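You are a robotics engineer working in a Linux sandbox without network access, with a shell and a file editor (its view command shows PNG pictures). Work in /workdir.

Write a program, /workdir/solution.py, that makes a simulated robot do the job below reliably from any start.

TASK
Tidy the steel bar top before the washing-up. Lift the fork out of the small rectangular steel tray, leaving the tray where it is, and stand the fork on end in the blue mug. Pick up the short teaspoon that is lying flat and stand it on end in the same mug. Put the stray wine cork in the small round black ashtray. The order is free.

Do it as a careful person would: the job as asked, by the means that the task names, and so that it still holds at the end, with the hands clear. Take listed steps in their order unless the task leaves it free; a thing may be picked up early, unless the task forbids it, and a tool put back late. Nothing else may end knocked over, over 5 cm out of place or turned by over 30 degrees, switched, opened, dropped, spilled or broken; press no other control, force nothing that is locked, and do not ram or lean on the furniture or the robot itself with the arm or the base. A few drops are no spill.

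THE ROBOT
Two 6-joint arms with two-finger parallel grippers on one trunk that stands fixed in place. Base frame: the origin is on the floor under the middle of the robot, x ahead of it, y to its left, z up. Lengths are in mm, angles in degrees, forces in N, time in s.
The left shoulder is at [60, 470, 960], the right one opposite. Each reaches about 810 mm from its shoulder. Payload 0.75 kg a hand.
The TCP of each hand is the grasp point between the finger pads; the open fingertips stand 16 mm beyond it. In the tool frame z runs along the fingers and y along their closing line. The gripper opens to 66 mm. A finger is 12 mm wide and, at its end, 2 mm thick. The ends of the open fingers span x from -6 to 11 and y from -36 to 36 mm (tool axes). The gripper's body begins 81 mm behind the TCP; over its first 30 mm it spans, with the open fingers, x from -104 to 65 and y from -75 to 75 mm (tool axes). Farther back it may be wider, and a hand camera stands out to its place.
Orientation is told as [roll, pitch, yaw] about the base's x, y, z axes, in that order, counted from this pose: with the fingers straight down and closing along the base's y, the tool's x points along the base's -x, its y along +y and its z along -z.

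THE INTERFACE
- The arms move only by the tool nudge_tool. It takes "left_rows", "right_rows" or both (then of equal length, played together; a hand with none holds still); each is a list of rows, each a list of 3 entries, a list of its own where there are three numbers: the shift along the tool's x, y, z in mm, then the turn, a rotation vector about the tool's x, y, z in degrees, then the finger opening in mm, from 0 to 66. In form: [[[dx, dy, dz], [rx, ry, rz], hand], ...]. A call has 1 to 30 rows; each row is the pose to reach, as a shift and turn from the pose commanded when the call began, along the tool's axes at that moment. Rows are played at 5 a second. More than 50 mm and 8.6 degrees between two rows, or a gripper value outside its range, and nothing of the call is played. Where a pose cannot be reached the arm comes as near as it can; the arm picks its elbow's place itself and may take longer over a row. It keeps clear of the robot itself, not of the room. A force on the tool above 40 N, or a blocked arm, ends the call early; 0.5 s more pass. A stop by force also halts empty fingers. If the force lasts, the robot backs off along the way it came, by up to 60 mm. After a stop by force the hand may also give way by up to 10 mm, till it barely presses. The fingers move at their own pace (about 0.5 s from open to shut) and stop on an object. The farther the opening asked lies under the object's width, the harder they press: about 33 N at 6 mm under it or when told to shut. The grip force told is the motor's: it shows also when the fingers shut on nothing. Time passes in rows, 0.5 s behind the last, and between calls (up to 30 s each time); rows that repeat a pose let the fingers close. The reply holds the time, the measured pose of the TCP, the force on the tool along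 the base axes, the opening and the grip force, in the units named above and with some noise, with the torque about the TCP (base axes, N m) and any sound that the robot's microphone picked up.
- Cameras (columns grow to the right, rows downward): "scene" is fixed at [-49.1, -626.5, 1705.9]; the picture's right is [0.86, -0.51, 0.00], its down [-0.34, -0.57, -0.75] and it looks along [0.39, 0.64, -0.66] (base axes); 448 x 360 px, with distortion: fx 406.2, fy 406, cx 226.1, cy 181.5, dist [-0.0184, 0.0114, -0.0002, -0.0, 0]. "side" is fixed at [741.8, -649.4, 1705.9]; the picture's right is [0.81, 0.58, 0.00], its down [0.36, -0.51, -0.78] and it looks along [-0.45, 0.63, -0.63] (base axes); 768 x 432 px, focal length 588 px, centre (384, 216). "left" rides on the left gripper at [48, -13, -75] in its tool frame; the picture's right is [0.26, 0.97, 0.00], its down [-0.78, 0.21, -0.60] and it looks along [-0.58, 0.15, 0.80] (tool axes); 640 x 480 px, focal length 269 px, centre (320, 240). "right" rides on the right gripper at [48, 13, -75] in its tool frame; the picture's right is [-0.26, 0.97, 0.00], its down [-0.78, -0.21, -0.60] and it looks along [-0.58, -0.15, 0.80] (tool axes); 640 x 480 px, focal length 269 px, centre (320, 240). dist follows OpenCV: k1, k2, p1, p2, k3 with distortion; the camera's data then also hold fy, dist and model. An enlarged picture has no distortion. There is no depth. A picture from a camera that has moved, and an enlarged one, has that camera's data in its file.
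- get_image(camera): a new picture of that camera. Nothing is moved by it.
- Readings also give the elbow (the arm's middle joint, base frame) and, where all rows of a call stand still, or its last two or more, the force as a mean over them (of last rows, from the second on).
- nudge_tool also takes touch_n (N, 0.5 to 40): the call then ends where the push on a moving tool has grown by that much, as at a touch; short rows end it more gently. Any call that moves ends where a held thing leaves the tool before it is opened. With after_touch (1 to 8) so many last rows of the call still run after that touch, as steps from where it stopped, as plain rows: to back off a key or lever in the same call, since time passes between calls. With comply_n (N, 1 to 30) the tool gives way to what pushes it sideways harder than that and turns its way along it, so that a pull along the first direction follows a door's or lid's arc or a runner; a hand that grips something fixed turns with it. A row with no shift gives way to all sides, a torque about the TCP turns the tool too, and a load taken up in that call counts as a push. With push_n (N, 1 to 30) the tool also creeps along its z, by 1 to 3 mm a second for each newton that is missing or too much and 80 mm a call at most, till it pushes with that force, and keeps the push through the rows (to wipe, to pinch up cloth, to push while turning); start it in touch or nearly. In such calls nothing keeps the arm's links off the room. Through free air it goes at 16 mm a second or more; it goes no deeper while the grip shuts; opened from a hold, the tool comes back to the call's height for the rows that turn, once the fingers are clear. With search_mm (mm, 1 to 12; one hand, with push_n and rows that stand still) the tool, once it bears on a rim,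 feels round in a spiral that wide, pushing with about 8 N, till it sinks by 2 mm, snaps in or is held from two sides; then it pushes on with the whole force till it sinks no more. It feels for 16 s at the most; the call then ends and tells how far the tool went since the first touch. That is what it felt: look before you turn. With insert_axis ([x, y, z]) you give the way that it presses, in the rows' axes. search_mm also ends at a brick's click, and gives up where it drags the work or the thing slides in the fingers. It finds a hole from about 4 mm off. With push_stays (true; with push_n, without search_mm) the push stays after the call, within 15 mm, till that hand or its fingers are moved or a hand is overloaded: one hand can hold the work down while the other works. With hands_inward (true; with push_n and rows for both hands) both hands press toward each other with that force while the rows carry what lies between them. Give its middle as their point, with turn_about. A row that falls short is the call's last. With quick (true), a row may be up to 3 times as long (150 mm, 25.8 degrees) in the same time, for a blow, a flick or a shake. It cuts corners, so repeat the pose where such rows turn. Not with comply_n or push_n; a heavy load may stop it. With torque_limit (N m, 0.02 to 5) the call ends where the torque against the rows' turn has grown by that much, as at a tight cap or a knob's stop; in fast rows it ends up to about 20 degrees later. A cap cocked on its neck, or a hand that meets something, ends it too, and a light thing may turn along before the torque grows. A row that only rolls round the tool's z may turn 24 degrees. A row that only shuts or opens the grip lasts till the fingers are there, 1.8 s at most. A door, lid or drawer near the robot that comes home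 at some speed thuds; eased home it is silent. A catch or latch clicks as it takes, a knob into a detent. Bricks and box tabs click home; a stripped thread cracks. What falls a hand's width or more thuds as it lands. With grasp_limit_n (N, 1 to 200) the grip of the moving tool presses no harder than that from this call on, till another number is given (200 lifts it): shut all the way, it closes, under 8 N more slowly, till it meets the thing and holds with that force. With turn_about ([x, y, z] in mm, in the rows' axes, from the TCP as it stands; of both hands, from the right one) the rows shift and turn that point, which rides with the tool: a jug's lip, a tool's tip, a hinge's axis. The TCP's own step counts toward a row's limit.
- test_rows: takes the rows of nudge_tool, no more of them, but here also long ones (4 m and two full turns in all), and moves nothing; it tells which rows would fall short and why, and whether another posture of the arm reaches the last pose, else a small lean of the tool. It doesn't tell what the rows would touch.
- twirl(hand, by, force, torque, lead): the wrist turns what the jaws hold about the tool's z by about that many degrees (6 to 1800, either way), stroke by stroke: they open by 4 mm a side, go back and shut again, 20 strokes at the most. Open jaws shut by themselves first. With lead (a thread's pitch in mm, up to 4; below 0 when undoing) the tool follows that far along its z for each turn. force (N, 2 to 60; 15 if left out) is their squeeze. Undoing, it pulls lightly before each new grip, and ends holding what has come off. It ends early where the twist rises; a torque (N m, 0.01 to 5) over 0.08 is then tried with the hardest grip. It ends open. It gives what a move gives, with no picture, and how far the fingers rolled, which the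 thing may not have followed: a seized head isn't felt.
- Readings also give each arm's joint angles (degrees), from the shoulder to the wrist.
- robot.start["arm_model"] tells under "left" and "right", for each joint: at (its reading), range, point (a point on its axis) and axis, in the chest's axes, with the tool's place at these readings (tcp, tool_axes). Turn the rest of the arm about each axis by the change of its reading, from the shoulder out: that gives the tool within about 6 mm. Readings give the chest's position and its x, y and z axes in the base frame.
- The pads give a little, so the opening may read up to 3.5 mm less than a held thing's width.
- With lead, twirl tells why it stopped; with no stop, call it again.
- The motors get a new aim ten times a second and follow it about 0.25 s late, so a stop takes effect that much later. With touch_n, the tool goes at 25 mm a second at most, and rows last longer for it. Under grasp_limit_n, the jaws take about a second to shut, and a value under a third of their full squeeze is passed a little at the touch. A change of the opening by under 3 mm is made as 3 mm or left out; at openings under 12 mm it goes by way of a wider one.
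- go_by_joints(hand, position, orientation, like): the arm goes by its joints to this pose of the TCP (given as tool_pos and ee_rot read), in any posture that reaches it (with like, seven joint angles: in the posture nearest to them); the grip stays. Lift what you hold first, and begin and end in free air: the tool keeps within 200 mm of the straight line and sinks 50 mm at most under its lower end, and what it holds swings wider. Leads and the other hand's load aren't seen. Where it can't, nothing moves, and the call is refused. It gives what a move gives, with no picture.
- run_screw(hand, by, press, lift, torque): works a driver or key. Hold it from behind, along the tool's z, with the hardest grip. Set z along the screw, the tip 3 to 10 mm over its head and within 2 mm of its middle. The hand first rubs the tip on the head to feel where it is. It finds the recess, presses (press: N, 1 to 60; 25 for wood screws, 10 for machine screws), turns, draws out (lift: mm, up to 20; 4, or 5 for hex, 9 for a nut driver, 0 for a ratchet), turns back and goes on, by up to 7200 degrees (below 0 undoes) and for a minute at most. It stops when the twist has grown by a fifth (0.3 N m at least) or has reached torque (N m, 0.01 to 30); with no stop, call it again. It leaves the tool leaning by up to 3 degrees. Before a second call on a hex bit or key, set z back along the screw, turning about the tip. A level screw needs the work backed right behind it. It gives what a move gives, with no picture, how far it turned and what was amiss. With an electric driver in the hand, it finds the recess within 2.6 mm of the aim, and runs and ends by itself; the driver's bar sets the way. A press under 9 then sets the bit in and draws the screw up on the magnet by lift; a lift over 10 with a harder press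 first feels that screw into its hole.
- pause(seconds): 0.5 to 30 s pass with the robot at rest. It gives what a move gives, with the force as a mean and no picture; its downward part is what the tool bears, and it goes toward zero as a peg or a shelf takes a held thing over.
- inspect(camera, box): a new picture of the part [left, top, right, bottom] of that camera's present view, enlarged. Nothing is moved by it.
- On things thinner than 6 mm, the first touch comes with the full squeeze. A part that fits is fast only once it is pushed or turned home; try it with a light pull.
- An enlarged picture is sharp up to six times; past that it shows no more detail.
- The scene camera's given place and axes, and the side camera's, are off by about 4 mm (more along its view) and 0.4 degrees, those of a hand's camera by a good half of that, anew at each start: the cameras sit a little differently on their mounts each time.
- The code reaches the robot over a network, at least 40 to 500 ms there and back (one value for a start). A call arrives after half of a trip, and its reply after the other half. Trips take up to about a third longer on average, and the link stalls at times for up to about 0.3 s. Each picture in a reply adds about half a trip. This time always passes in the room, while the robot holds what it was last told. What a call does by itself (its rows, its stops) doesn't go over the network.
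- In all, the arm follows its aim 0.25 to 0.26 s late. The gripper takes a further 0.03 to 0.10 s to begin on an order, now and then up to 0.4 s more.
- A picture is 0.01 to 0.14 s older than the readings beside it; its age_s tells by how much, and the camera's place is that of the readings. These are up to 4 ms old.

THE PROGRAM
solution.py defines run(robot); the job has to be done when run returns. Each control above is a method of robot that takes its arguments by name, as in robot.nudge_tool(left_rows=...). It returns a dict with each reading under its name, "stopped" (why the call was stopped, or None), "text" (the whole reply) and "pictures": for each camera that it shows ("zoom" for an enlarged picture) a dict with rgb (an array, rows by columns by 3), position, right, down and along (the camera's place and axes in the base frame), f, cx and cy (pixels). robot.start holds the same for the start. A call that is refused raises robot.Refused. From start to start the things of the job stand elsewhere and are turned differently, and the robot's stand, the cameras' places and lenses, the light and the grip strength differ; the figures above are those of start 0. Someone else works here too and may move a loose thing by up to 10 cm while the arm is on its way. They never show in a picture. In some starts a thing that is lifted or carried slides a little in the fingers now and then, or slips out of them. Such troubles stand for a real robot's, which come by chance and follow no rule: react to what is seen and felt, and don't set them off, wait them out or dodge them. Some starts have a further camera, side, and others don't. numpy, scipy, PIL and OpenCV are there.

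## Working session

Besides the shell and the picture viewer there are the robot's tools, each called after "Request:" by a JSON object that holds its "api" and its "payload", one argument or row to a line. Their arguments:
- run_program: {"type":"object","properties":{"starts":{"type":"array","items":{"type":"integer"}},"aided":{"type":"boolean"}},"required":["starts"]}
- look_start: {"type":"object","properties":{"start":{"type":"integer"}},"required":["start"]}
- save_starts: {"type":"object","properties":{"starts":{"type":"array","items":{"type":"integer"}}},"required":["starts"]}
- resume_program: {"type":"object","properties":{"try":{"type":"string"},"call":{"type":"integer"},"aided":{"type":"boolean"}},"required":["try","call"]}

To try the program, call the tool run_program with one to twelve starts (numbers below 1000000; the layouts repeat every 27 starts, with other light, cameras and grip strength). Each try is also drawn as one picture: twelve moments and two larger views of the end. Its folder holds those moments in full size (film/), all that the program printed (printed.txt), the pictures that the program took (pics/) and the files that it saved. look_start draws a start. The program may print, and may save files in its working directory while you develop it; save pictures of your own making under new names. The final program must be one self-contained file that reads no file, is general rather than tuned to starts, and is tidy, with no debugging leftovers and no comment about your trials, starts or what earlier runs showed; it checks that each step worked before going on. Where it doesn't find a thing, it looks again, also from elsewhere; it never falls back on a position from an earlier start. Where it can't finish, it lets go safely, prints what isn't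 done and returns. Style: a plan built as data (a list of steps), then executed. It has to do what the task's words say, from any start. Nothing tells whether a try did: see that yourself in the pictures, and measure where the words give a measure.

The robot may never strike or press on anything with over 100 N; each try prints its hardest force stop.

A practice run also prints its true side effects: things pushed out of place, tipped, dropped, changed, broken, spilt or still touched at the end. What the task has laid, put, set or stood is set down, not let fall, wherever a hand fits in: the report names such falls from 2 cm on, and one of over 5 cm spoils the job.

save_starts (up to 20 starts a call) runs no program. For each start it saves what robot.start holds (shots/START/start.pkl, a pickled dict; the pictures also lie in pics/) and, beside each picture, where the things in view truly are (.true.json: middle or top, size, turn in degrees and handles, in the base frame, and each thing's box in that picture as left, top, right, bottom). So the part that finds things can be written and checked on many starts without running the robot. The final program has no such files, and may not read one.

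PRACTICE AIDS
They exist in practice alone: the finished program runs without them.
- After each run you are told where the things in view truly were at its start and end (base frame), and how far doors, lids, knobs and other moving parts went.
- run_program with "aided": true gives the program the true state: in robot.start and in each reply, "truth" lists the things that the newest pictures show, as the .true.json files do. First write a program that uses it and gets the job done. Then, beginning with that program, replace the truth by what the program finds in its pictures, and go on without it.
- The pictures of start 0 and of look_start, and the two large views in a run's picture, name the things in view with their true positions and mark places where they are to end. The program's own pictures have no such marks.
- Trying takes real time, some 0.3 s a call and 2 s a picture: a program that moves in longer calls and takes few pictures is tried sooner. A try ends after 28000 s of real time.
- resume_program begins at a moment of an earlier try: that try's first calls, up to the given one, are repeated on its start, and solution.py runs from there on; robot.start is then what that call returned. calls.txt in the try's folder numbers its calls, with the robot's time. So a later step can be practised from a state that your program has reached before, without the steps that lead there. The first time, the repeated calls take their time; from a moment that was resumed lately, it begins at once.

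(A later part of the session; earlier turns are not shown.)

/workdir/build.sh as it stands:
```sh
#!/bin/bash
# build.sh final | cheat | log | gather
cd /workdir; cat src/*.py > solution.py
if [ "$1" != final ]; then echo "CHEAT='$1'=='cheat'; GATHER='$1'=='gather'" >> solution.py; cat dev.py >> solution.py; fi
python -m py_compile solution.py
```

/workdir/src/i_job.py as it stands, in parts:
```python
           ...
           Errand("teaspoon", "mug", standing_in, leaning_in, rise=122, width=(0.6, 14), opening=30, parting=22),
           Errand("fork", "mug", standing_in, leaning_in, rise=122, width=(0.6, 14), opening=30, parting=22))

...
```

```bash
cd /workdir; sed -i 's/Errand("fork", "mug", standing_in, leaning_in, rise=122, width=(0.6, 14), opening=30, parting=22)/Errand("fork", "mug", standing_in, leaning_in, rise=122, width=(0.6, 14), opening=24, parting=22)/' src/i_job.py; ./build.sh final; diff final_v3.py solution.py
```

```text
1525c1525
<            Errand("fork", "mug", standing_in, leaning_in, rise=122, width=(0.6, 14), opening=30, parting=22))
---
>            Errand("fork", "mug", standing_in, leaning_in, rise=122, width=(0.6, 14), opening=24, parting=22))
```

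Request:
{"api": "run_program", "payload": {
  "starts": [77,78,79,80,81,82,83,84,85,86,87,88]
}}

```text
start 77: the program ran to its end; ended at 784 s after 322 calls; force stops 0; side effects: none; picture: runs/020_start77/film.png
truly, at the start (base frame, mm): fork middle [470.0, -180.0, 935.0], turned 178.0 degrees; mug middle [587.0, -10.0, 968.0], turned 0.0 degrees; teaspoon middle [421.0, -2.0, 927.0], turned 160.0 degrees; wine cork middle [486.0, 259.0, 931.0], turned 94.0 degrees; ashtray middle [388.0, 139.0, 934.0], turned 64.0 degrees; cherry beer tap middle [520.0, 275.0, 1275.0], turned to -0.0 degrees (shut 0.0, open 50.0); dark beer tap middle [520.0, 385.0, 1275.0], turned to 0.0 degrees (shut 0.0, open 50.0); sleeve of plastic cups middle [575.0, 300.0, 1020.0], turned 0.0 degrees; sink spout middle [652.0, -552.0, 1035.0], turned to -26.0 degrees (shut -42.0, open 42.0); sausage tray middle [470.0, -180.0, 932.0], turned 145.0 degrees; table bin middle [665.0, 155.0, 1005.0], turned 0.0 degrees; spray bottle trigger middle [675.0, 363.0, 1113.0], turned to -0.0 degrees (shut 0.0, open 20.0)
truly, at the end (base frame, mm): fork middle [597.0, -7.0, 1008.0], turned -164.0 degrees; mug middle [587.0, -10.0, 968.0], turned 0.0 degrees; teaspoon middle [587.0, 10.0, 993.0], turned -117.0 degrees; wine cork middle [389.0, 141.0, 939.0], turned -149.0 degrees; ashtray middle [388.0, 139.0, 934.0], turned 64.0 degrees; dark beer tap middle [520.0, 385.0, 1275.0], turned to 0.0 degrees (shut 0.0, open 50.0); white beer tap middle [520.0, 585.0, 1275.0], turned to -0.0 degrees (shut 0.0, open 50.0); cherry beer tap middle [520.0, 275.0, 1275.0], turned to -0.0 degrees (shut 0.0, open 50.0); sleeve of plastic cups middle [575.0, 300.0,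 1020.0], turned 0.0 degrees; sink spout middle [652.0, -552.0, 1035.0], turned to -26.0 degrees (shut -42.0, open 42.0); sausage tray middle [471.0, -179.0, 932.0], turned 145.0 degrees
truly, parts that move: cherry beer tap turns from 0 (shut) to 50 (open) degrees: -0 at the start, -0 to -0 on the way, -0 at the end; dark beer tap turns from 0 (shut) to 50 (open) degrees: 0 at the start, 0 to 0 on the way, 0 at the end; sink spout turns from -42 (shut) to 42 (open) degrees: -26 at the start, -26 to -26 on the way, -26 at the end; spray bottle trigger turns from 0 (shut) to 20 (open) degrees: -0 at the start, -0 to -0 on the way, -0 at the end; white beer tap turns from 0 (shut) to 50 (open) degrees: -0 at the start, -0 to -0 on the way, -0 at the end; hot tap turns from 0 (shut) to 180 (open) degrees: 0 at the start, 0 to 0 on the way, 0 at the end
Setback: the cork is not seen under the hand
Setback: the fingers do not hold the cork
Setback: no hand gets a grip on the cork
Setback: no hand gets a grip on the cork
Setback: no hand gets a grip on the cork
Setback: no hand gets a grip on the cork
Setback: no hand gets a grip on the cork
Setback: no hand gets a grip on the cork
Setback: no hand gets a grip on the cork
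Setback: no hand gets a grip on the cork
Setback: no hand gets a grip on the cork
Setback: no hand gets a grip on the cork
Not done: put the cork in the ashtray

start 78: the program ran to its end; ended at 544 s after 255 calls; force stops 0; side effects: none; picture: runs/020_start78/film.png
truly, at the start (base frame, mm): fork middle [470.0, -130.0, 935.0], turned 178.0 degrees; mug middle [587.0, 40.0, 968.0], turned 0.0 degrees; teaspoon middle [445.0, 26.0, 927.0], turned 176.0 degrees; wine cork middle [436.0, 82.0, 931.0], turned -100.0 degrees; ashtray middle [362.0, 364.0, 934.0], turned 131.0 degrees; dark beer tap middle [520.0, 435.0, 1275.0], turned to 0.0 degrees (shut 0.0, open 50.0); cherry beer tap middle [520.0, 325.0, 1275.0], turned to -0.0 degrees (shut 0.0, open 50.0); white beer tap middle [520.0, 635.0, 1275.0], turned to -0.0 degrees (shut 0.0, open 50.0); sleeve of plastic cups middle [575.0, 350.0, 1020.0], turned 0.0 degrees; sink spout middle [652.0, -502.0, 1035.0], turned to -26.0 degrees (shut -42.0, open 42.0); spray bottle trigger middle [675.0, 413.0, 1113.0], turned to -0.0 degrees (shut 0.0, open 20.0); spray bottle middle [685.0, 385.0, 1039.0], turned -70.0 degrees; sausage tray middle [470.0, -130.0, 932.0], turned 145.0 degrees
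truly, at the end (base frame, mm): fork middle [594.0, 51.0, 1007.0], turned -156.0 degrees; mug middle [587.0, 40.0, 968.0], turned 0.0 degrees; teaspoon middle [578.0, 14.0, 993.0], turned 111.0 degrees; wine cork middle [362.0, 364.0, 939.0], turned -179.0 degrees; ashtray middle [362.0, 365.0, 934.0], turned 131.0 degrees; dark beer tap middle [520.0, 435.0, 1275.0], turned to 0.0 degrees (shut 0.0, open 50.0); cherry beer tap middle [520.0, 325.0, 1275.0], turned to -0.0 degrees (shut 0.0, open 50.0); white beer tap middle [520.0, 635.0, 1275.0], turned to -0.0 degrees (shut 0.0, open 50.0); sleeve of plastic cups middle [575.0, 350.0, 1020.0], turned 0.0 degrees; sink spout middle [652.0, -502.0, 1035.0], turned to -26.0 degrees (shut -42.0, open 42.0); spray bottle trigger middle [675.0, 413.0, 1113.0], turned to -0.0 degrees (shut 0.0, open 20.0); spray bottle middle [685.0, 385.0, 1039.0], turned -70.0 degrees
truly, parts that move: dark beer tap turns from 0 (shut) to 50 (open) degrees: 0 at the start, 0 to 0 on the way, 0 at the end; cherry beer tap turns from 0 (shut) to 50 (open) degrees: -0 at the start, -0 to -0 on the way, -0 at the end; white beer tap turns from 0 (shut) to 50 (open) degrees: -0 at the start, -0 to -0 on the way, -0 at the end; sink spout turns from -42 (shut) to 42 (open) degrees: -26 at the start, -26 to -26 on the way, -26 at the end; spray bottle trigger turns from 0 (shut) to 20 (open) degrees: -0 at the start, -0 to -0 on the way, -0 at the end; hot tap turns from 0 (shut) to 180 (open) degrees: 0 at the start, 0 to 0 on the way, 0 at the end
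Setback: the right arm stopped: stopped in row 8 (right hand): the held thing left the tool; the commanded pose is now the measured one

start 79: the program ran to its end; ended at 249 s after 151 calls; force stops 0; side effects: none; picture: runs/020_start79/film.png
truly, at the start (base frame, mm): fork middle [470.0, -230.0, 935.0], turned 178.0 degrees; mug middle [587.0, -60.0, 968.0], turned 0.0 degrees; teaspoon middle [381.0, -29.0, 928.0], turned -171.0 degrees; wine cork middle [478.0, 215.0, 931.0], turned -108.0 degrees; ashtray middle [379.0, 216.0, 934.0], turned -58.0 degrees; cherry beer tap middle [520.0, 225.0, 1275.0], turned to -0.0 degrees (shut 0.0, open 50.0); dark beer tap middle [520.0, 335.0, 1275.0], turned to 0.0 degrees (shut 0.0, open 50.0); sausage tray middle [470.0, -230.0, 932.0], turned 145.0 degrees; sleeve of plastic cups middle [575.0, 250.0, 1020.0], turned 0.0 degrees; sink spout middle [652.0, -602.0, 1035.0], turned to -26.0 degrees (shut -42.0, open 42.0)
truly, at the end (base frame, mm): fork middle [590.0, -59.0, 1011.0], turned -177.0 degrees; mug middle [587.0, -60.0, 968.0], turned 0.0 degrees; teaspoon middle [594.0, -58.0, 991.0], turned 172.0 degrees; wine cork middle [376.0, 214.0, 939.0], turned -59.0 degrees; ashtray middle [376.0, 214.0, 934.0], turned -58.0 degrees; white beer tap middle [520.0, 535.0, 1275.0], turned to -0.0 degrees (shut 0.0, open 50.0); dark beer tap middle [520.0, 335.0, 1275.0], turned to 0.0 degrees (shut 0.0, open 50.0); cherry beer tap middle [520.0, 225.0, 1275.0], turned to -0.0 degrees (shut 0.0, open 50.0); sausage tray middle [469.0, -234.0, 932.0], turned 144.0 degrees; sleeve of plastic cups middle [575.0, 250.0, 1020.0], turned 0.0 degrees; sink spout middle [652.0, -602.0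, 1035.0], turned to -26.0 degrees (shut -42.0, open 42.0); spray bottle trigger middle [675.0, 313.0, 1113.0], turned to -0.0 degrees (shut 0.0, open 20.0)
truly, parts that move: cherry beer tap turns from 0 (shut) to 50 (open) degrees: -0 at the start, -0 to -0 on the way, -0 at the end; dark beer tap turns from 0 (shut) to 50 (open) degrees: 0 at the start, 0 to 0 on the way, 0 at the end; sink spout turns from -42 (shut) to 42 (open) degrees: -26 at the start, -26 to -26 on the way, -26 at the end; white beer tap turns from 0 (shut) to 50 (open) degrees: -0 at the start, -0 to -0 on the way, -0 at the end; spray bottle trigger turns from 0 (shut) to 20 (open) degrees: -0 at the start, -0 to -0 on the way, -0 at the end; hot tap turns from 0 (shut) to 180 (open) degrees: 0 at the start, 0 to 0 on the way, 0 at the end

start 80: the program ran to its end; ended at 399 s after 227 calls; force stops 0; side effects: none; picture: runs/020_start80/film.png
truly, at the start (base frame, mm): fork middle [420.0, -130.0, 935.0], turned 178.0 degrees; mug middle [551.0, 58.0, 968.0], turned -178.0 degrees; teaspoon middle [370.0, 30.0, 927.0], turned -180.0 degrees; wine cork middle [452.0, 135.0, 931.0], turned -3.0 degrees; ashtray middle [334.0, 277.0, 934.0], turned -154.0 degrees; cherry beer tap middle [470.0, 325.0, 1275.0], turned to -0.0 degrees (shut 0.0, open 50.0); dark beer tap middle [470.0, 435.0, 1275.0], turned to 0.0 degrees (shut 0.0, open 50.0); sleeve of plastic cups middle [525.0, 350.0, 1020.0], turned 0.0 degrees; sink spout middle [602.0, -502.0, 1035.0], turned to -26.0 degrees (shut -42.0, open 42.0); table bin middle [615.0, 205.0, 1005.0], turned 0.0 degrees; hot tap middle [679.0, -481.0, 967.0], turned to 0.0 degrees (shut 0.0, open 180.0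); sausage tray middle [420.0, -130.0, 932.0], turned 145.0 degrees; spray bottle middle [635.0, 385.0, 1039.0], turned -70.0 degrees; cold tap middle [679.0, -607.0, 967.0], turned to -0.0 degrees (shut 0.0, open 180.0)
truly, at the end (base frame, mm): fork middle [577.0, 87.0, 1017.0], turned -121.0 degrees; mug middle [551.0, 58.0, 968.0], turned -178.0 degrees; teaspoon middle [591.0, 48.0, 993.0], turned 179.0 degrees; wine cork middle [332.0, 277.0, 939.0], turned 16.0 degrees; ashtray middle [334.0, 277.0, 934.0], turned -153.0 degrees; dark beer tap middle [470.0, 435.0, 1275.0], turned to 0.0 degrees (shut 0.0, open 50.0); cherry beer tap middle [470.0, 325.0, 1275.0], turned to -0.0 degrees (shut 0.0, open 50.0); sleeve of plastic cups middle [525.0, 350.0, 1020.0], turned 0.0 degrees; sink spout middle [602.0, -502.0, 1035.0], turned to -26.0 degrees (shut -42.0, open 42.0); spray bottle middle [635.0, 385.0, 1039.0], turned -70.0 degrees; hot tap middle [679.0, -481.0, 967.0], turned to 0.0 degrees (shut 0.0, open 180.0)
truly, parts that move: cherry beer tap turns from 0 (shut) to 50 (open) degrees: -0 at the start, -0 to -0 on the way, -0 at the end; dark beer tap turns from 0 (shut) to 50 (open) degrees: 0 at the start, 0 to 0 on the way, 0 at the end; sink spout turns from -42 (shut) to 42 (open) degrees: -26 at the start, -26 to -26 on the way, -26 at the end; hot tap turns from 0 (shut) to 180 (open) degrees: 0 at the start, 0 to 0 on the way, 0 at the end; cold tap turns from 0 (shut) to 180 (open) degrees: -0 at the start, -0 to -0 on the way, -0 at the end; white beer tap turns from 0 (shut) to 50 (open) degrees: -0 at the start, -0 to -0 on the way, -0 at the end; spray bottle trigger turns from 0 (shut) to 20 (open) degrees: -0 at the start, -0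 to -0 on the way, -0 at the end
Setback: the cork is not seen under the hand
Setback: the left arm stopped: stopped in row 7 (left hand): the held thing left the tool; the commanded pose is now the measured one

start 81: the program ran to its end; ended at 401 s after 189 calls; force stops 0; side effects: none; picture: runs/020_start81/film.png
truly, at the start (base frame, mm): fork middle [420.0, -180.0, 935.0], turned 178.0 degrees; mug middle [621.0, -10.0, 968.0], turned 84.0 degrees; teaspoon middle [367.0, 0.0, 927.0], turned 172.0 degrees; wine cork middle [310.0, 82.0, 931.0], turned 46.0 degrees; ashtray middle [342.0, 320.0, 934.0], turned 47.0 degrees; cherry beer tap middle [470.0, 275.0, 1275.0], turned to -0.0 degrees (shut 0.0, open 50.0); dark beer tap middle [470.0, 385.0, 1275.0], turned to 0.0 degrees (shut 0.0, open 50.0); sink spout middle [602.0, -552.0, 1035.0], turned to -26.0 degrees (shut -42.0, open 42.0); sleeve of plastic cups middle [525.0, 300.0, 1020.0], turned 0.0 degrees; sausage tray middle [420.0, -180.0, 932.0], turned 145.0 degrees; table bin middle [615.0, 155.0, 1005.0], turned 0.0 degrees; hot tap middle [679.0, -531.0, 967.0], turned to 0.0 degrees (shut 0.0, open 180.0); spray bottle trigger middle [625.0, 363.0, 1113.0], turned to -0.0 degrees (shut 0.0, open 20.0)
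truly, at the end (base frame, mm): fork middle [637.0, -19.0, 1011.0], turned -158.0 degrees; mug middle [621.0, -10.0, 968.0], turned 84.0 degrees; teaspoon middle [640.0, -16.0, 991.0], turned -156.0 degrees; wine cork middle [340.0, 324.0, 939.0], turned 73.0 degrees; ashtray middle [339.0, 320.0, 934.0], turned 47.0 degrees; dark beer tap middle [470.0, 385.0, 1275.0], turned to 0.0 degrees (shut 0.0, open 50.0); white beer tap middle [470.0, 585.0, 1275.0], turned to -0.0 degrees (shut 0.0, open 50.0); cherry beer tap middle [470.0, 275.0, 1275.0], turned to -0.0 degrees (shut 0.0, open 50.0); sleeve of plastic cups middle [525.0, 300.0, 1020.0], turned 0.0 degrees; amber beer tap middle [470.0, 740.0, 1275.0], turned to 0.0 degrees (shut 0.0, open 50.0); sink spout middle [602.0, -552.0, 1035.0], turned to -26.0 degrees (shut -42.0, open 42.0); spray bottle trigger middle [625.0, 363.0, 1113.0], turned to -0.0 degrees (shut 0.0, open 20.0); spray bottle middle [635.0, 335.0, 1039.0], turned -70.0 degrees; sausage tray middle [421.0, -175.0, 932.0], turned 146.0 degrees; hot tap middle [679.0, -531.0, 967.0], turned to 0.0 degrees (shut 0.0, open 180.0)
truly, parts that move: cherry beer tap turns from 0 (shut) to 50 (open) degrees: -0 at the start, -0 to -0 on the way, -0 at the end; dark beer tap turns from 0 (shut) to 50 (open) degrees: 0 at the start, 0 to 0 on the way, 0 at the end; sink spout turns from -42 (shut) to 42 (open) degrees: -26 at the start, -26 to -26 on the way, -26 at the end; hot tap turns from 0 (shut) to 180 (open) degrees: 0 at the start, 0 to 0 on the way, 0 at the end; spray bottle trigger turns from 0 (shut) to 20 (open) degrees: -0 at the start, -0 to -0 on the way, -0 at the end; white beer tap turns from 0 (shut) to 50 (open) degrees: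 -0 at the start, -0 to -0 on the way, -0 at the end; amber beer tap turns from 0 (shut) to 50 (open) degrees: 0 at the start, 0 to 0 on the way, 0 at the end

start 82: the program ran to its end; ended at 323 s after 189 calls; force stops 0; side effects: none; picture: runs/020_start82/film.png
truly, at the start (base frame, mm): fork middle [520.0, -130.0, 935.0], turned 178.0 degrees; mug middle [635.0, 57.0, 968.0], turned 6.0 degrees; teaspoon middle [473.0, 60.0, 927.0], turned 14.0 degrees; wine cork middle [513.0, 135.0, 931.0], turned 87.0 degrees; ashtray middle [412.0, 231.0, 934.0], turned 125.0 degrees; dark beer tap middle [570.0, 435.0, 1275.0], turned to 0.0 degrees (shut 0.0, open 50.0); cherry beer tap middle [570.0, 325.0, 1275.0], turned to -0.0 degrees (shut 0.0, open 50.0); sleeve of plastic cups middle [625.0, 350.0, 1020.0], turned 0.0 degrees; sink spout middle [702.0, -502.0, 1035.0], turned to -26.0 degrees (shut -42.0, open 42.0); spray bottle trigger middle [725.0, 413.0, 1113.0], turned to -0.0 degrees (shut 0.0, open 20.0)
truly, at the end (base frame, mm): fork middle [645.0, 55.0, 1008.0], turned 175.0 degrees; mug middle [635.0, 57.0, 968.0], turned 6.0 degrees; teaspoon middle [633.0, 34.0, 993.0], turned 146.0 degrees; wine cork middle [410.0, 233.0, 939.0], turned -63.0 degrees; ashtray middle [412.0, 231.0, 934.0], turned 125.0 degrees; dark beer tap middle [570.0, 435.0, 1275.0], turned to 0.0 degrees (shut 0.0, open 50.0); cherry beer tap middle [570.0, 325.0, 1275.0], turned to -0.0 degrees (shut 0.0, open 50.0); sleeve of plastic cups middle [625.0, 350.0, 1020.0], turned 0.0 degrees; sink spout middle [702.0, -502.0, 1035.0], turned to -26.0 degrees (shut -42.0, open 42.0)
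truly, parts that move: dark beer tap turns from 0 (shut) to 50 (open) degrees: 0 at the start, 0 to 0 on the way, 0 at the end; cherry beer tap turns from 0 (shut) to 50 (open) degrees: -0 at the start, -0 to -0 on the way, -0 at the end; sink spout turns from -42 (shut) to 42 (open) degrees: -26 at the start, -26 to -26 on the way, -26 at the end; spray bottle trigger turns from 0 (shut) to 20 (open) degrees: -0 at the start, -0 to -0 on the way, -0 at the end; hot tap turns from 0 (shut) to 180 (open) degrees: 0 at the start, 0 to 0 on the way, 0 at the end
Setback: the cork is not seen under the hand

start 83: the program ran to its end; ended at 253 s after 159 calls; force stops 0; side effects: none; picture: runs/020_start83/film.png
truly, at the start (base frame, mm): fork middle [420.0, -230.0, 935.0], turned 178.0 degrees; mug middle [537.0, -60.0, 968.0], turned 0.0 degrees; teaspoon middle [396.0, -75.0, 927.0], turned 5.0 degrees; wine cork middle [326.0, -11.0, 931.0], turned -156.0 degrees; ashtray middle [435.0, 129.0, 934.0], turned 60.0 degrees; white beer tap middle [470.0, 535.0, 1275.0], turned to -0.0 degrees (shut 0.0, open 50.0); dark beer tap middle [470.0, 335.0, 1275.0], turned to 0.0 degrees (shut 0.0, open 50.0); sausage tray middle [420.0, -230.0, 932.0], turned 145.0 degrees; cherry beer tap middle [470.0, 225.0, 1275.0], turned to -0.0 degrees (shut 0.0, open 50.0); sleeve of plastic cups middle [525.0, 250.0, 1020.0], turned 0.0 degrees; spray bottle middle [635.0, 285.0, 1039.0], turned -70.0 degrees
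truly, at the end (base frame, mm): fork middle [529.0, -36.0, 1007.0], turned -111.0 degrees; mug middle [537.0, -60.0, 968.0], turned 0.0 degrees; teaspoon middle [537.0, -36.0, 994.0], turned -162.0 degrees; wine cork middle [439.0, 130.0, 939.0], turned 70.0 degrees; ashtray middle [437.0, 128.0, 934.0], turned 61.0 degrees; white beer tap middle [470.0, 535.0, 1275.0], turned to -0.0 degrees (shut 0.0, open 50.0); dark beer tap middle [470.0, 335.0, 1275.0], turned to 0.0 degrees (shut 0.0, open 50.0); cherry beer tap middle [470.0, 225.0, 1275.0], turned to -0.0 degrees (shut 0.0, open 50.0); sleeve of plastic cups middle [525.0, 250.0, 1020.0], turned 0.0 degrees; sink spout middle [602.0, -602.0, 1035.0], turned to -26.0 degrees (shut -42.0, open 42.0); sausage tray middle [420.0, -230.0, 932.0], turned 145.0 degrees; spray bottle middle [635.0, 285.0, 1039.0], turned -70.0 degrees
truly, parts that move: white beer tap turns from 0 (shut) to 50 (open) degrees: -0 at the start, -0 to -0 on the way, -0 at the end; dark beer tap turns from 0 (shut) to 50 (open) degrees: 0 at the start, 0 to 0 on the way, 0 at the end; cherry beer tap turns from 0 (shut) to 50 (open) degrees: -0 at the start, -0 to -0 on the way, -0 at the end; sink spout turns from -42 (shut) to 42 (open) degrees: -26 at the start, -26 to -26 on the way, -26 at the end; hot tap turns from 0 (shut) to 180 (open) degrees: 0 at the start, 0 to 0 on the way, 0 at the end; spray bottle trigger turns from 0 (shut) to 20 (open) degrees: -0 at the start, -0 to -0 on the way, -0 at the end
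Setback: the cork is not seen under the hand

start 84: the program ran to its end; ended at 258 s after 153 calls; force stops 0; side effects: none; picture: runs/020_start84/film.png
truly, at the start (base frame, mm): fork middle [470.0, -180.0, 935.0], turned 178.0 degrees; mug middle [570.0, -1.0, 968.0], turned -9.0 degrees; teaspoon middle [383.0, -16.0, 928.0], turned -165.0 degrees; wine cork middle [345.0, 116.0, 931.0], turned 94.0 degrees; ashtray middle [399.0, 328.0, 934.0], turned 53.0 degrees; cherry beer tap middle [520.0, 275.0, 1275.0], turned to -0.0 degrees (shut 0.0, open 50.0); dark beer tap middle [520.0, 385.0, 1275.0], turned to 0.0 degrees (shut 0.0, open 50.0); sink spout middle [652.0, -552.0, 1035.0], turned to -26.0 degrees (shut -42.0, open 42.0); sleeve of plastic cups middle [575.0, 300.0, 1020.0], turned 0.0 degrees; sausage tray middle [470.0, -180.0, 932.0], turned 145.0 degrees
truly, at the end (base frame, mm): fork middle [576.0, 18.0, 1007.0], turned -158.0 degrees; mug middle [569.0, 4.0, 968.0], turned -14.0 degrees; teaspoon middle [577.0, -4.0, 993.0], turned -156.0 degrees; wine cork middle [398.0, 330.0, 939.0], turned 122.0 degrees; ashtray middle [399.0, 328.0, 934.0], turned 53.0 degrees; dark beer tap middle [520.0, 385.0, 1275.0], turned to 0.0 degrees (shut 0.0, open 50.0); white beer tap middle [520.0, 585.0, 1275.0], turned to -0.0 degrees (shut 0.0, open 50.0); cherry beer tap middle [520.0, 275.0, 1275.0], turned to -0.0 degrees (shut 0.0, open 50.0); sleeve of plastic cups middle [575.0, 300.0, 1020.0], turned 0.0 degrees; sink spout middle [652.0, -552.0, 1035.0], turned to -26.0 degrees (shut -42.0, open 42.0); sausage tray middle [471.0, -179.0, 932.0], turned 145.0 degrees
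truly, parts that move: cherry beer tap turns from 0 (shut) to 50 (open) degrees: -0 at the start, -0 to -0 on the way, -0 at the end; dark beer tap turns from 0 (shut) to 50 (open) degrees: 0 at the start, 0 to 0 on the way, 0 at the end; sink spout turns from -42 (shut) to 42 (open) degrees: -26 at the start, -26 to -26 on the way, -26 at the end; white beer tap turns from 0 (shut) to 50 (open) degrees: -0 at the start, -0 to -0 on the way, -0 at the end; spray bottle trigger turns from 0 (shut) to 20 (open) degrees: -0 at the start, -0 to -0 on the way, -0 at the end; hot tap turns from 0 (shut) to 180 (open) degrees: 0 at the start, 0 to 0 on the way, 0 at the end

start 85: the program ran to its end; ended at 307 s after 150 calls; force stops 0; side effects: none; picture: runs/020_start85/film.png
truly, at the start (base frame, mm): fork middle [420.0, -230.0, 935.0], turned 178.0 degrees; mug middle [537.0, -60.0, 968.0], turned 0.0 degrees; teaspoon middle [381.0, -33.0, 927.0], turned -36.0 degrees; wine cork middle [483.0, 122.0, 931.0], turned 155.0 degrees; ashtray middle [318.0, 191.0, 934.0], turned -102.0 degrees; white beer tap middle [470.0, 535.0, 1275.0], turned to -0.0 degrees (shut 0.0, open 50.0); dark beer tap middle [470.0, 335.0, 1275.0], turned to 0.0 degrees (shut 0.0, open 50.0); cherry beer tap middle [470.0, 225.0, 1275.0], turned to -0.0 degrees (shut 0.0, open 50.0); sleeve of plastic cups middle [525.0, 250.0, 1020.0], turned 0.0 degrees; sink spout middle [602.0, -602.0, 1035.0], turned to -26.0 degrees (shut -42.0, open 42.0); sausage tray middle [420.0, -230.0, 932.0], turned 145.0 degrees; spray bottle trigger middle [625.0, 313.0, 1113.0], turned to -0.0 degrees (shut 0.0, open 20.0); spray bottle middle [635.0, 285.0, 1039.0],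 turned -70.0 degrees; hot tap middle [679.0, -581.0, 967.0], turned to 0.0 degrees (shut 0.0, open 180.0)
truly, at the end (base frame, mm): fork middle [526.0, -28.0, 1017.0], turned -113.0 degrees; mug middle [537.0, -60.0, 968.0], turned 0.0 degrees; teaspoon middle [545.0, -72.0, 993.0], turned 167.0 degrees; wine cork middle [312.0, 194.0, 939.0], turned -136.0 degrees; ashtray middle [316.0, 191.0, 934.0], turned -104.0 degrees; white beer tap middle [470.0, 535.0, 1275.0], turned to -0.0 degrees (shut 0.0, open 50.0); dark beer tap middle [470.0, 335.0, 1275.0], turned to 0.0 degrees (shut 0.0, open 50.0); cherry beer tap middle [470.0, 225.0, 1275.0], turned to -0.0 degrees (shut 0.0, open 50.0); sleeve of plastic cups middle [525.0, 250.0, 1020.0], turned 0.0 degrees; sink spout middle [602.0, -602.0, 1035.0], turned to -26.0 degrees (shut -42.0, open 42.0); sausage tray middle [420.0, -230.0, 932.0], turned 145.0 degrees; spray bottle middle [635.0, 285.0, 1039.0], turned -70.0 degrees
truly, parts that move: white beer tap turns from 0 (shut) to 50 (open) degrees: -0 at the start, -0 to -0 on the way, -0 at the end; dark beer tap turns from 0 (shut) to 50 (open) degrees: 0 at the start, 0 to 0 on the way, 0 at the end; cherry beer tap turns from 0 (shut) to 50 (open) degrees: -0 at the start, -0 to -0 on the way, -0 at the end; sink spout turns from -42 (shut) to 42 (open) degrees: -26 at the start, -26 to -26 on the way, -26 at the end; spray bottle trigger turns from 0 (shut) to 20 (open) degrees: -0 at the start, -0 to -0 on the way, -0 at the end; hot tap turns from 0 (shut) to 180 (open) degrees: 0 at the start, 0 to 0 on the way, 0 at the end

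start 86: the program ran to its end; ended at 313 s after 186 calls; force stops 0; side effects: none; picture: runs/020_start86/film.png
truly, at the start (base frame, mm): fork middle [420.0, -230.0, 935.0], turned 178.0 degrees; mug middle [650.0, -60.0, 968.0], turned 79.0 degrees; teaspoon middle [355.0, -19.0, 927.0], turned -41.0 degrees; wine cork middle [462.0, 45.0, 931.0], turned 122.0 degrees; ashtray middle [312.0, 200.0, 934.0], turned -120.0 degrees; white beer tap middle [470.0, 535.0, 1275.0], turned to -0.0 degrees (shut 0.0, open 50.0); dark beer tap middle [470.0, 335.0, 1275.0], turned to 0.0 degrees (shut 0.0, open 50.0); cherry beer tap middle [470.0, 225.0, 1275.0], turned to -0.0 degrees (shut 0.0, open 50.0); sleeve of plastic cups middle [525.0, 250.0, 1020.0], turned 0.0 degrees; sink spout middle [602.0, -602.0, 1035.0], turned to -26.0 degrees (shut -42.0, open 42.0); sausage tray middle [420.0, -230.0, 932.0], turned 145.0 degrees; spray bottle trigger middle [625.0, 313.0, 1113.0], turned to -0.0 degrees (shut 0.0, open 20.0); spray bottle middle [635.0, 285.0, 1039.0], turned -70.0 degrees; hot tap middle [679.0, -581.0, 967.0], turned to 0.0 degrees (shut 0.0, open 180.0)
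truly, at the end (base frame, mm): fork middle [657.0, -52.0, 1008.0], turned -118.0 degrees; mug middle [651.0, -60.0, 968.0], turned 78.0 degrees; teaspoon middle [669.0, -62.0, 992.0], turned -161.0 degrees; wine cork middle [308.0, 199.0, 939.0], turned -3.0 degrees; ashtray middle [312.0, 200.0, 934.0], turned -119.0 degrees; white beer tap middle [470.0, 535.0, 1275.0], turned to -0.0 degrees (shut 0.0, open 50.0); dark beer tap middle [470.0, 335.0, 1275.0], turned to 0.0 degrees (shut 0.0, open 50.0); cherry beer tap middle [470.0, 225.0, 1275.0], turned to -0.0 degrees (shut 0.0, open 50.0); sleeve of plastic cups middle [525.0, 250.0, 1020.0], turned 0.0 degrees; sink spout middle [602.0, -602.0, 1035.0], turned to -26.0 degrees (shut -42.0, open 42.0); sausage tray middle [420.0, -226.0, 932.0], turned 146.0 degrees; spray bottle middle [635.0, 285.0, 1039.0], turned -70.0 degrees
truly, parts that move: white beer tap turns from 0 (shut) to 50 (open) degrees: -0 at the start, -0 to -0 on the way, -0 at the end; dark beer tap turns from 0 (shut) to 50 (open) degrees: 0 at the start, 0 to 0 on the way, 0 at the end; cherry beer tap turns from 0 (shut) to 50 (open) degrees: -0 at the start, -0 to -0 on the way, -0 at the end; sink spout turns from -42 (shut) to 42 (open) degrees: -26 at the start, -26 to -26 on the way, -26 at the end; spray bottle trigger turns from 0 (shut) to 20 (open) degrees: -0 at the start, -0 to -0 on the way, -0 at the end; hot tap turns from 0 (shut) to 180 (open) degrees: 0 at the start, 0 to 0 on the way, 0 at the end
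Setback: the fingers do not hold the teaspoon

start 87: the program ran to its end; ended at 302 s after 159 calls; force stops 0; side effects: none; picture: runs/020_start87/film.png
truly, at the start (base frame, mm): fork middle [470.0, -280.0, 935.0], turned 178.0 degrees; mug middle [667.0, -172.0, 968.0], turned -105.0 degrees; teaspoon middle [447.0, -75.0, 927.0], turned -90.0 degrees; wine cork middle [367.0, -12.0, 931.0], turned 90.0 degrees; ashtray middle [393.0, 151.0, 934.0], turned 152.0 degrees; white beer tap middle [520.0, 485.0, 1275.0], turned to -0.0 degrees (shut 0.0, open 50.0); amber beer tap middle [520.0, 640.0, 1275.0], turned to 0.0 degrees (shut 0.0, open 50.0); dark beer tap middle [520.0, 285.0, 1275.0], turned to 0.0 degrees (shut 0.0, open 50.0); sausage tray middle [470.0, -280.0, 932.0], turned 145.0 degrees; cherry beer tap middle [520.0, 175.0, 1275.0], turned to -0.0 degrees (shut 0.0, open 50.0); sleeve of plastic cups middle [575.0, 200.0, 1020.0], turned 0.0 degrees; blonde beer tap middle [520.0, 790.0, 1275.0], turned to -0.0 degrees (shut 0.0, open 50.0); spray bottle trigger middle [675.0, 263.0, 1113.0], turned to -0.0 degrees (shut 0.0, open 20.0)
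truly, at the end (base frame, mm): fork middle [699.0, -154.0, 1007.0], turned -173.0 degrees; mug middle [668.0, -172.0, 968.0], turned -105.0 degrees; teaspoon middle [698.0, -148.0, 993.0], turned -156.0 degrees; wine cork middle [388.0, 152.0, 939.0], turned -137.0 degrees; ashtray middle [390.0, 151.0, 934.0], turned 152.0 degrees; white beer tap middle [520.0, 485.0, 1275.0], turned to -0.0 degrees (shut 0.0, open 50.0); amber beer tap middle [520.0, 640.0, 1275.0], turned to 0.0 degrees (shut 0.0, open 50.0); dark beer tap middle [520.0, 285.0, 1275.0], turned to 0.0 degrees (shut 0.0, open 50.0); sausage tray middle [470.0, -284.0, 932.0], turned 144.0 degrees; cherry beer tap middle [520.0, 175.0, 1275.0], turned to -0.0 degrees (shut 0.0, open 50.0); blonde beer tap middle [520.0, 790.0, 1275.0], turned to -0.0 degrees (shut 0.0, open 50.0); sleeve of plastic cups middle [575.0, 200.0, 1020.0], turned 0.0 degrees; sink spout middle [652.0, -652.0, 1035.0], turned to -26.0 degrees (shut -42.0, open 42.0); spray bottle trigger middle [675.0, 263.0, 1113.0], turned to -0.0 degrees (shut 0.0, open 20.0)
truly, parts that move: white beer tap turns from 0 (shut) to 50 (open) degrees: -0 at the start, -0 to -0 on the way, -0 at the end; amber beer tap turns from 0 (shut) to 50 (open) degrees: 0 at the start, 0 to 0 on the way, 0 at the end; dark beer tap turns from 0 (shut) to 50 (open) degrees: 0 at the start, 0 to 0 on the way, 0 at the end; cherry beer tap turns from 0 (shut) to 50 (open) degrees: -0 at the start, -0 to -0 on the way, -0 at the end; blonde beer tap turns from 0 (shut) to 50 (open) degrees: -0 at the start, -0 to -0 on the way, -0 at the end; spray bottle trigger turns from 0 (shut) to 20 (open) degrees: -0 at the start, -0 to -0 on the way, -0 at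 the end; sink spout turns from -42 (shut) to 42 (open) degrees: -26 at the start, -26 to -26 on the way, -26 at the end; hot tap turns from 0 (shut) to 180 (open) degrees: 0 at the start, 0 to 0 on the way, 0 at the end
Setback: the cork is not seen under the hand

start 88: the program ran to its end; ended at 300 s after 171 calls; force stops 0; side effects: none; picture: runs/020_start88/film.png
truly, at the start (base frame, mm): fork middle [470.0, -130.0, 935.0], turned 178.0 degrees; mug middle [587.0, 40.0, 968.0], turned 0.0 degrees; teaspoon middle [444.0, 33.0, 927.0], turned -1.0 degrees; wine cork middle [517.0, 172.0, 931.0], turned -61.0 degrees; ashtray middle [367.0, 380.0, 934.0], turned 166.0 degrees; cherry beer tap middle [520.0, 325.0, 1275.0], turned to -0.0 degrees (shut 0.0, open 50.0); dark beer tap middle [520.0, 435.0, 1275.0], turned to 0.0 degrees (shut 0.0, open 50.0); sleeve of plastic cups middle [575.0, 350.0, 1020.0], turned 0.0 degrees; sink spout middle [652.0, -502.0, 1035.0], turned to -26.0 degrees (shut -42.0, open 42.0); table bin middle [665.0, 205.0, 1005.0], turned 0.0 degrees; sausage tray middle [470.0, -130.0, 932.0], turned 145.0 degrees; spray bottle trigger middle [675.0, 413.0, 1113.0], turned to -0.0 degrees (shut 0.0, open 20.0)
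truly, at the end (base frame, mm): fork middle [591.0, 56.0, 1007.0], turned -144.0 degrees; mug middle [587.0, 40.0, 968.0], turned 0.0 degrees; teaspoon middle [588.0, 20.0, 993.0], turned 133.0 degrees; wine cork middle [363.0, 385.0, 939.0], turned -46.0 degrees; ashtray middle [366.0, 380.0, 934.0], turned 166.0 degrees; dark beer tap middle [520.0, 435.0, 1275.0], turned to 0.0 degrees (shut 0.0, open 50.0); cherry beer tap middle [520.0, 325.0, 1275.0], turned to -0.0 degrees (shut 0.0, open 50.0); white beer tap middle [520.0, 635.0, 1275.0], turned to -0.0 degrees (shut 0.0, open 50.0); sleeve of plastic cups middle [575.0, 350.0, 1020.0], turned 0.0 degrees; sink spout middle [652.0, -502.0, 1035.0], turned to -26.0 degrees (shut -42.0, open 42.0); spray bottle trigger middle [675.0, 413.0, 1113.0], turned to -0.0 degrees (shut 0.0, open 20.0); amber beer tap middle [520.0, 790.0, 1275.0], turned to 0.0 degrees (shut 0.0, open 50.0)
truly, parts that move: cherry beer tap turns from 0 (shut) to 50 (open) degrees: -0 at the start, -0 to -0 on the way, -0 at the end; dark beer tap turns from 0 (shut) to 50 (open) degrees: 0 at the start, 0 to 0 on the way, 0 at the end; sink spout turns from -42 (shut) to 42 (open) degrees: -26 at the start, -26 to -26 on the way, -26 at the end; spray bottle trigger turns from 0 (shut) to 20 (open) degrees: -0 at the start, -0 to -0 on the way, -0 at the end; white beer tap turns from 0 (shut) to 50 (open) degrees: -0 at the start, -0 to -0 on the way, -0 at the end; amber beer tap turns from 0 (shut) to 50 (open) degrees: 0 at the start, 0 to 0 on the way, 0 at the end; hot tap turns from 0 (shut) to 180 (open) degrees: 0 at the start, 0 to 0 on the way, 0 at the end
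Setback: the cork is not seen under the hand
```

View /workdir/runs/020_start77/film.png

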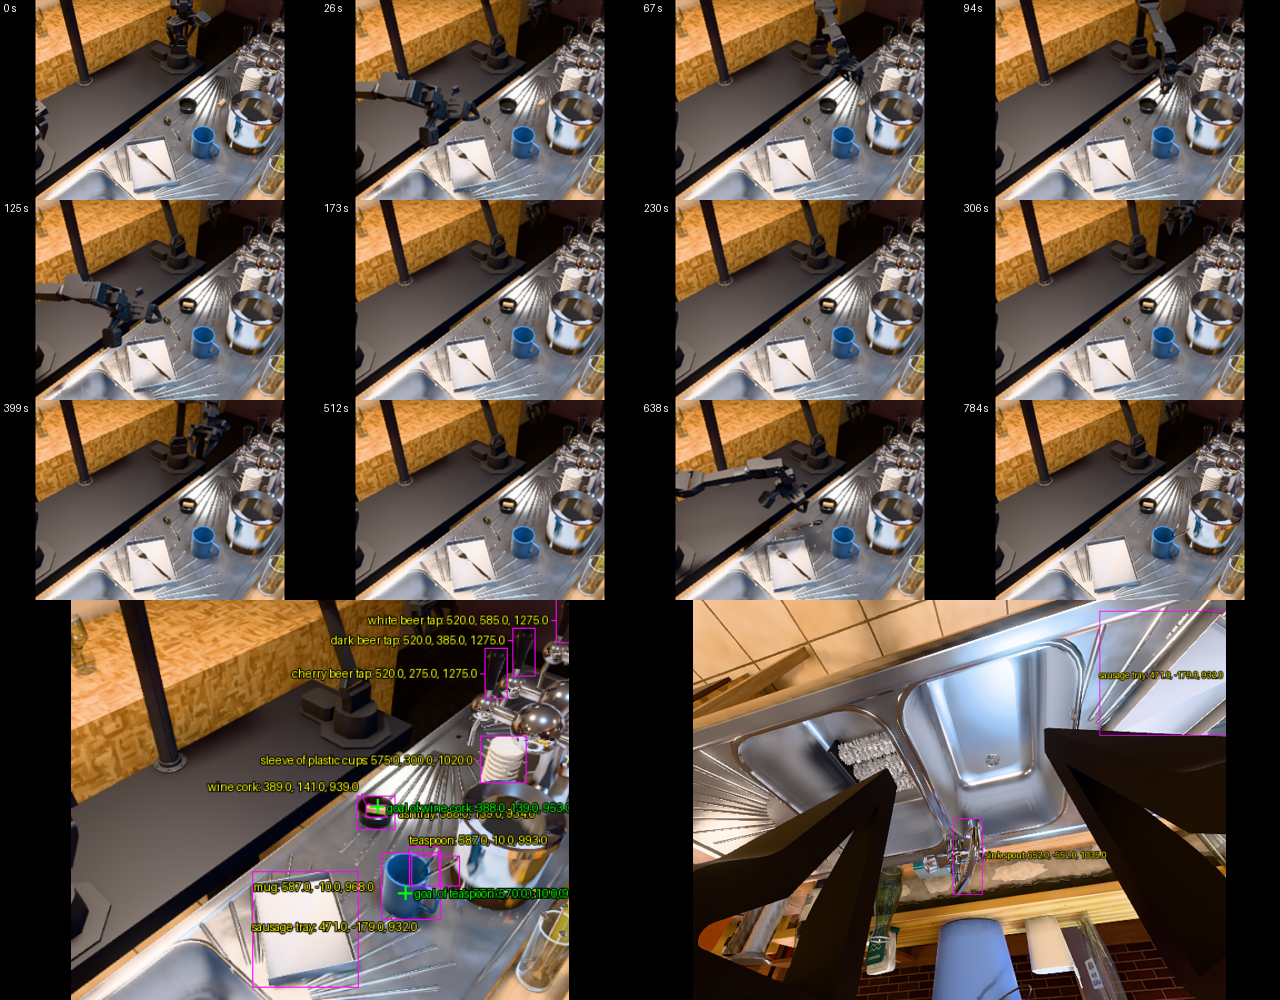

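```bash
cd /workdir; cp solution.py final_v4.py; awk '{printf "%s:%s:%s ", $1,$2,substr($4,1,3)} NR==100{exit}' runs/020_start77/calls.txt; echo; ls runs/020_start77/pics | grep png | head -60 | tr '\n' ' '
```

```text
1:0.2:ins 2:2.8:ins 3:3.7:ins 4:6.0:ins 5:6.9:get 6:8.8:get 7:10.0:ins 8:10.9:ins 9:11.7:ins 10:12.6:ins 11:17.9:nud 12:22.0:nud 13:22.3:get 14:25.9:nud 15:26.2:get 16:31.3:nud 17:35.4:nud 18:35.7:get 19:39.3:nud 20:39.7:get 21:44.5:nud 22:44.9:ins 23:45.8:ins 24:46.6:ins 25:47.5:ins 26:67.3:nud 27:67.7:get 28:68.6:ins 29:69.1:ins 30:71.9:nud 31:72.2:get 32:73.0:ins 33:73.5:ins 34:75.3:nud 35:77.8:nud 36:78.1:get 37:78.9:ins 38:79.4:ins 39:88.1:nud 40:88.4:get 41:89.2:ins 42:89.7:ins 43:92.0:nud 44:94.0:nud 45:95.3:nud 46:96.5:nud 47:97.7:nud 48:99.0:nud 49:100.2:nud 50:102.0:nud 51:104.4:nud 52:109.2:nud 53:111.9:nud 54:117.0:nud 55:121.3:nud 56:121.6:get 57:124.5:nud 58:124.8:get 59:129.8:nud 60:134.0:nud 61:134.3:get 62:137.7:nud 63:138.0:get 64:142.7:nud 65:143.0:ins 66:144.0:ins 67:144.9:ins 68:145.8:ins 69:160.1:nud 70:164.4:nud 71:164.7:get 72:167.7:nud 73:168.0:get 74:173.0:nud 75:177.1:nud 76:177.4:get 77:180.7:nud 78:181.0:get 79:185.7:nud 80:187.6:nud 81:187.9:ins 82:188.7:ins 83:189.5:ins 84:190.4:ins 85:204.1:nud 86:208.4:nud 87:208.7:get 88:211.5:nud 89:211.8:get 90:216.7:nud 91:220.8:nud 92:221.2:get 93:224.5:nud 94:224.8:get 95:229.6:nud 96:229.9:ins 97:230.8:ins 98:231.7:ins 99:232.6:ins 100:246.5:nud 
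000_left.png 000_right.png 000_scene.png 000_side.png 001_zoom.png 002_zoom.png 003_zoom.png 004_zoom.png 006_left.png 007_right.png 008_zoom.png 009_zoom.png 010_zoom.png 012_zoom.png 016_right.png 019_right.png 023_left.png 026_left.png 029_zoom.png 030_zoom.png 031_zoom.png 032_zoom.png 035_left.png 036_zoom.png 037_zoom.png 039_left.png 040_zoom.png 042_zoom.png 045_left.png 047_zoom.png 048_zoom.png 051_left.png 052_zoom.png 053_zoom.png 071_right.png 074_right.png 078_left.png 080_left.png 083_zoom.png 084_zoom.png 085_zoom.png 086_zoom.png 090_right.png 092_right.png 096_left.png 098_left.png 102_zoom.png 103_zoom.png 104_zoom.png 105_zoom.png 109_right.png 111_right.png 115_left.png 117_left.png 120_zoom.png 121_zoom.png 122_zoom.png 123_zoom.png 127_right.png 129_right.png 
```

```bash
cd /workdir; cat > solution.py <<'E'
def run(robot):
    s=robot.start
    print(s['left_finger_gap'],s['left_grasp_force'],s['left_tool_pos'],s['stopped'],s['text'][-300:])
    r=robot.get_image(camera='left')
    print([(t['name'],t['centre'],t['yaw'],t.get('tilt')) for t in r.get('truth',[]) if t['name'] in('wine cork','ashtray')])
E
```

```text
(no output)
```

Request:
{"api": "resume_program", "payload": {
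  "try": "020_start77",
  "call": 52,
  "aided": true
}}

```text
start 77: the program ran to its end; ended at 110 s after 1 calls; force stops 0; side effects: cork is still touched; picture: runs/021_start77/film.png
truly, at the start (base frame, mm): fork middle [470.0, -180.0, 935.0], turned 178.0 degrees; mug middle [587.0, -10.0, 968.0], turned 0.0 degrees; teaspoon middle [421.0, -2.0, 927.0], turned 160.0 degrees; wine cork middle [486.0, 259.0, 931.0], turned 94.0 degrees; ashtray middle [388.0, 139.0, 934.0], turned 64.0 degrees; cherry beer tap middle [520.0, 275.0, 1275.0], turned to -0.0 degrees (shut 0.0, open 50.0); dark beer tap middle [520.0, 385.0, 1275.0], turned to 0.0 degrees (shut 0.0, open 50.0); sleeve of plastic cups middle [575.0, 300.0, 1020.0], turned 0.0 degrees; sink spout middle [652.0, -552.0, 1035.0], turned to -26.0 degrees (shut -42.0, open 42.0); sausage tray middle [470.0, -180.0, 932.0], turned 145.0 degrees; table bin middle [665.0, 155.0, 1005.0], turned 0.0 degrees; spray bottle trigger middle [675.0, 363.0, 1113.0], turned to -0.0 degrees (shut 0.0, open 20.0)
truly, at the end (base frame, mm): fork middle [470.0, -180.0, 935.0], turned 178.0 degrees; mug middle [587.0, -10.0, 968.0], turned 0.0 degrees; teaspoon middle [421.0, -2.0, 927.0], turned 160.0 degrees; wine cork middle [391.0, 142.0, 1004.0], turned -149.0 degrees; ashtray middle [388.0, 139.0, 934.0], turned 64.0 degrees; sleeve of plastic cups middle [575.0, 300.0, 1020.0], turned 0.0 degrees; table bin middle [665.0, 155.0, 1005.0], turned 0.0 degrees; sausage tray middle [470.0, -180.0, 932.0], turned 145.0 degrees; cherry beer tap middle [520.0, 275.0, 1275.0], turned to -0.0 degrees (shut 0.0, open 50.0); spray bottle middle [685.0, 335.0, 1039.0], turned -70.0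 degrees; dark beer tap middle [520.0, 385.0, 1275.0], turned to 0.0 degrees (shut 0.0, open 50.0); sink spout middle [652.0, -552.0, 1035.0], turned to -26.0 degrees (shut -42.0, open 42.0); long spoon middle [804.0, 17.0, 994.0], turned 0.0 degrees; long spoon middle [816.0, 43.0, 994.0], turned 0.0 degrees; sealed straw box middle [830.0, 175.0, 972.0], turned -90.0 degrees
truly, parts that move: cherry beer tap turns from 0 (shut) to 50 (open) degrees: -0 at the start, -0 to -0 on the way, -0 at the end; dark beer tap turns from 0 (shut) to 50 (open) degrees: 0 at the start, 0 to 0 on the way, 0 at the end; sink spout turns from -42 (shut) to 42 (open) degrees: -26 at the start, -26 to -26 on the way, -26 at the end; spray bottle trigger turns from 0 (shut) to 20 (open) degrees: -0 at the start, -0 to -0 on the way, -0 at the end; white beer tap turns from 0 (shut) to 50 (open) degrees: -0 at the start, -0 to -0 on the way, -0 at the end; hot tap turns from 0 (shut) to 180 (open) degrees: 0 at the start, 0 to 0 on the way, 0 at the end
14.9 33.4 [388.6, 144.1, 991.2] None ger_gap: 66.0
right_grasp_force: 0.0
right_joint angles: [-0.2, -25.8, 0.0, 90.6, -1.9, 107.0, -3.5]
right_elbow: [-17.0, -470.1, 1255.9]
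left joints allow a turn about the tool's z of: [250.0, -100.0]
chest position: [0.1, -0.1, 960.1]
chest axes: [[1.0, 0.0, 0.0], [0.0, 1.0, 0.0], [0.0, 0.0, 1.0]]
[('wine cork', [391.0, 142.0, 1004.0], -149.0, 38), ('ashtray', [388.0, 139.0, 934.0], 64.0, 0)]
```

```bash
cd /workdir; ./build.sh log
```

```text
(no output)
```

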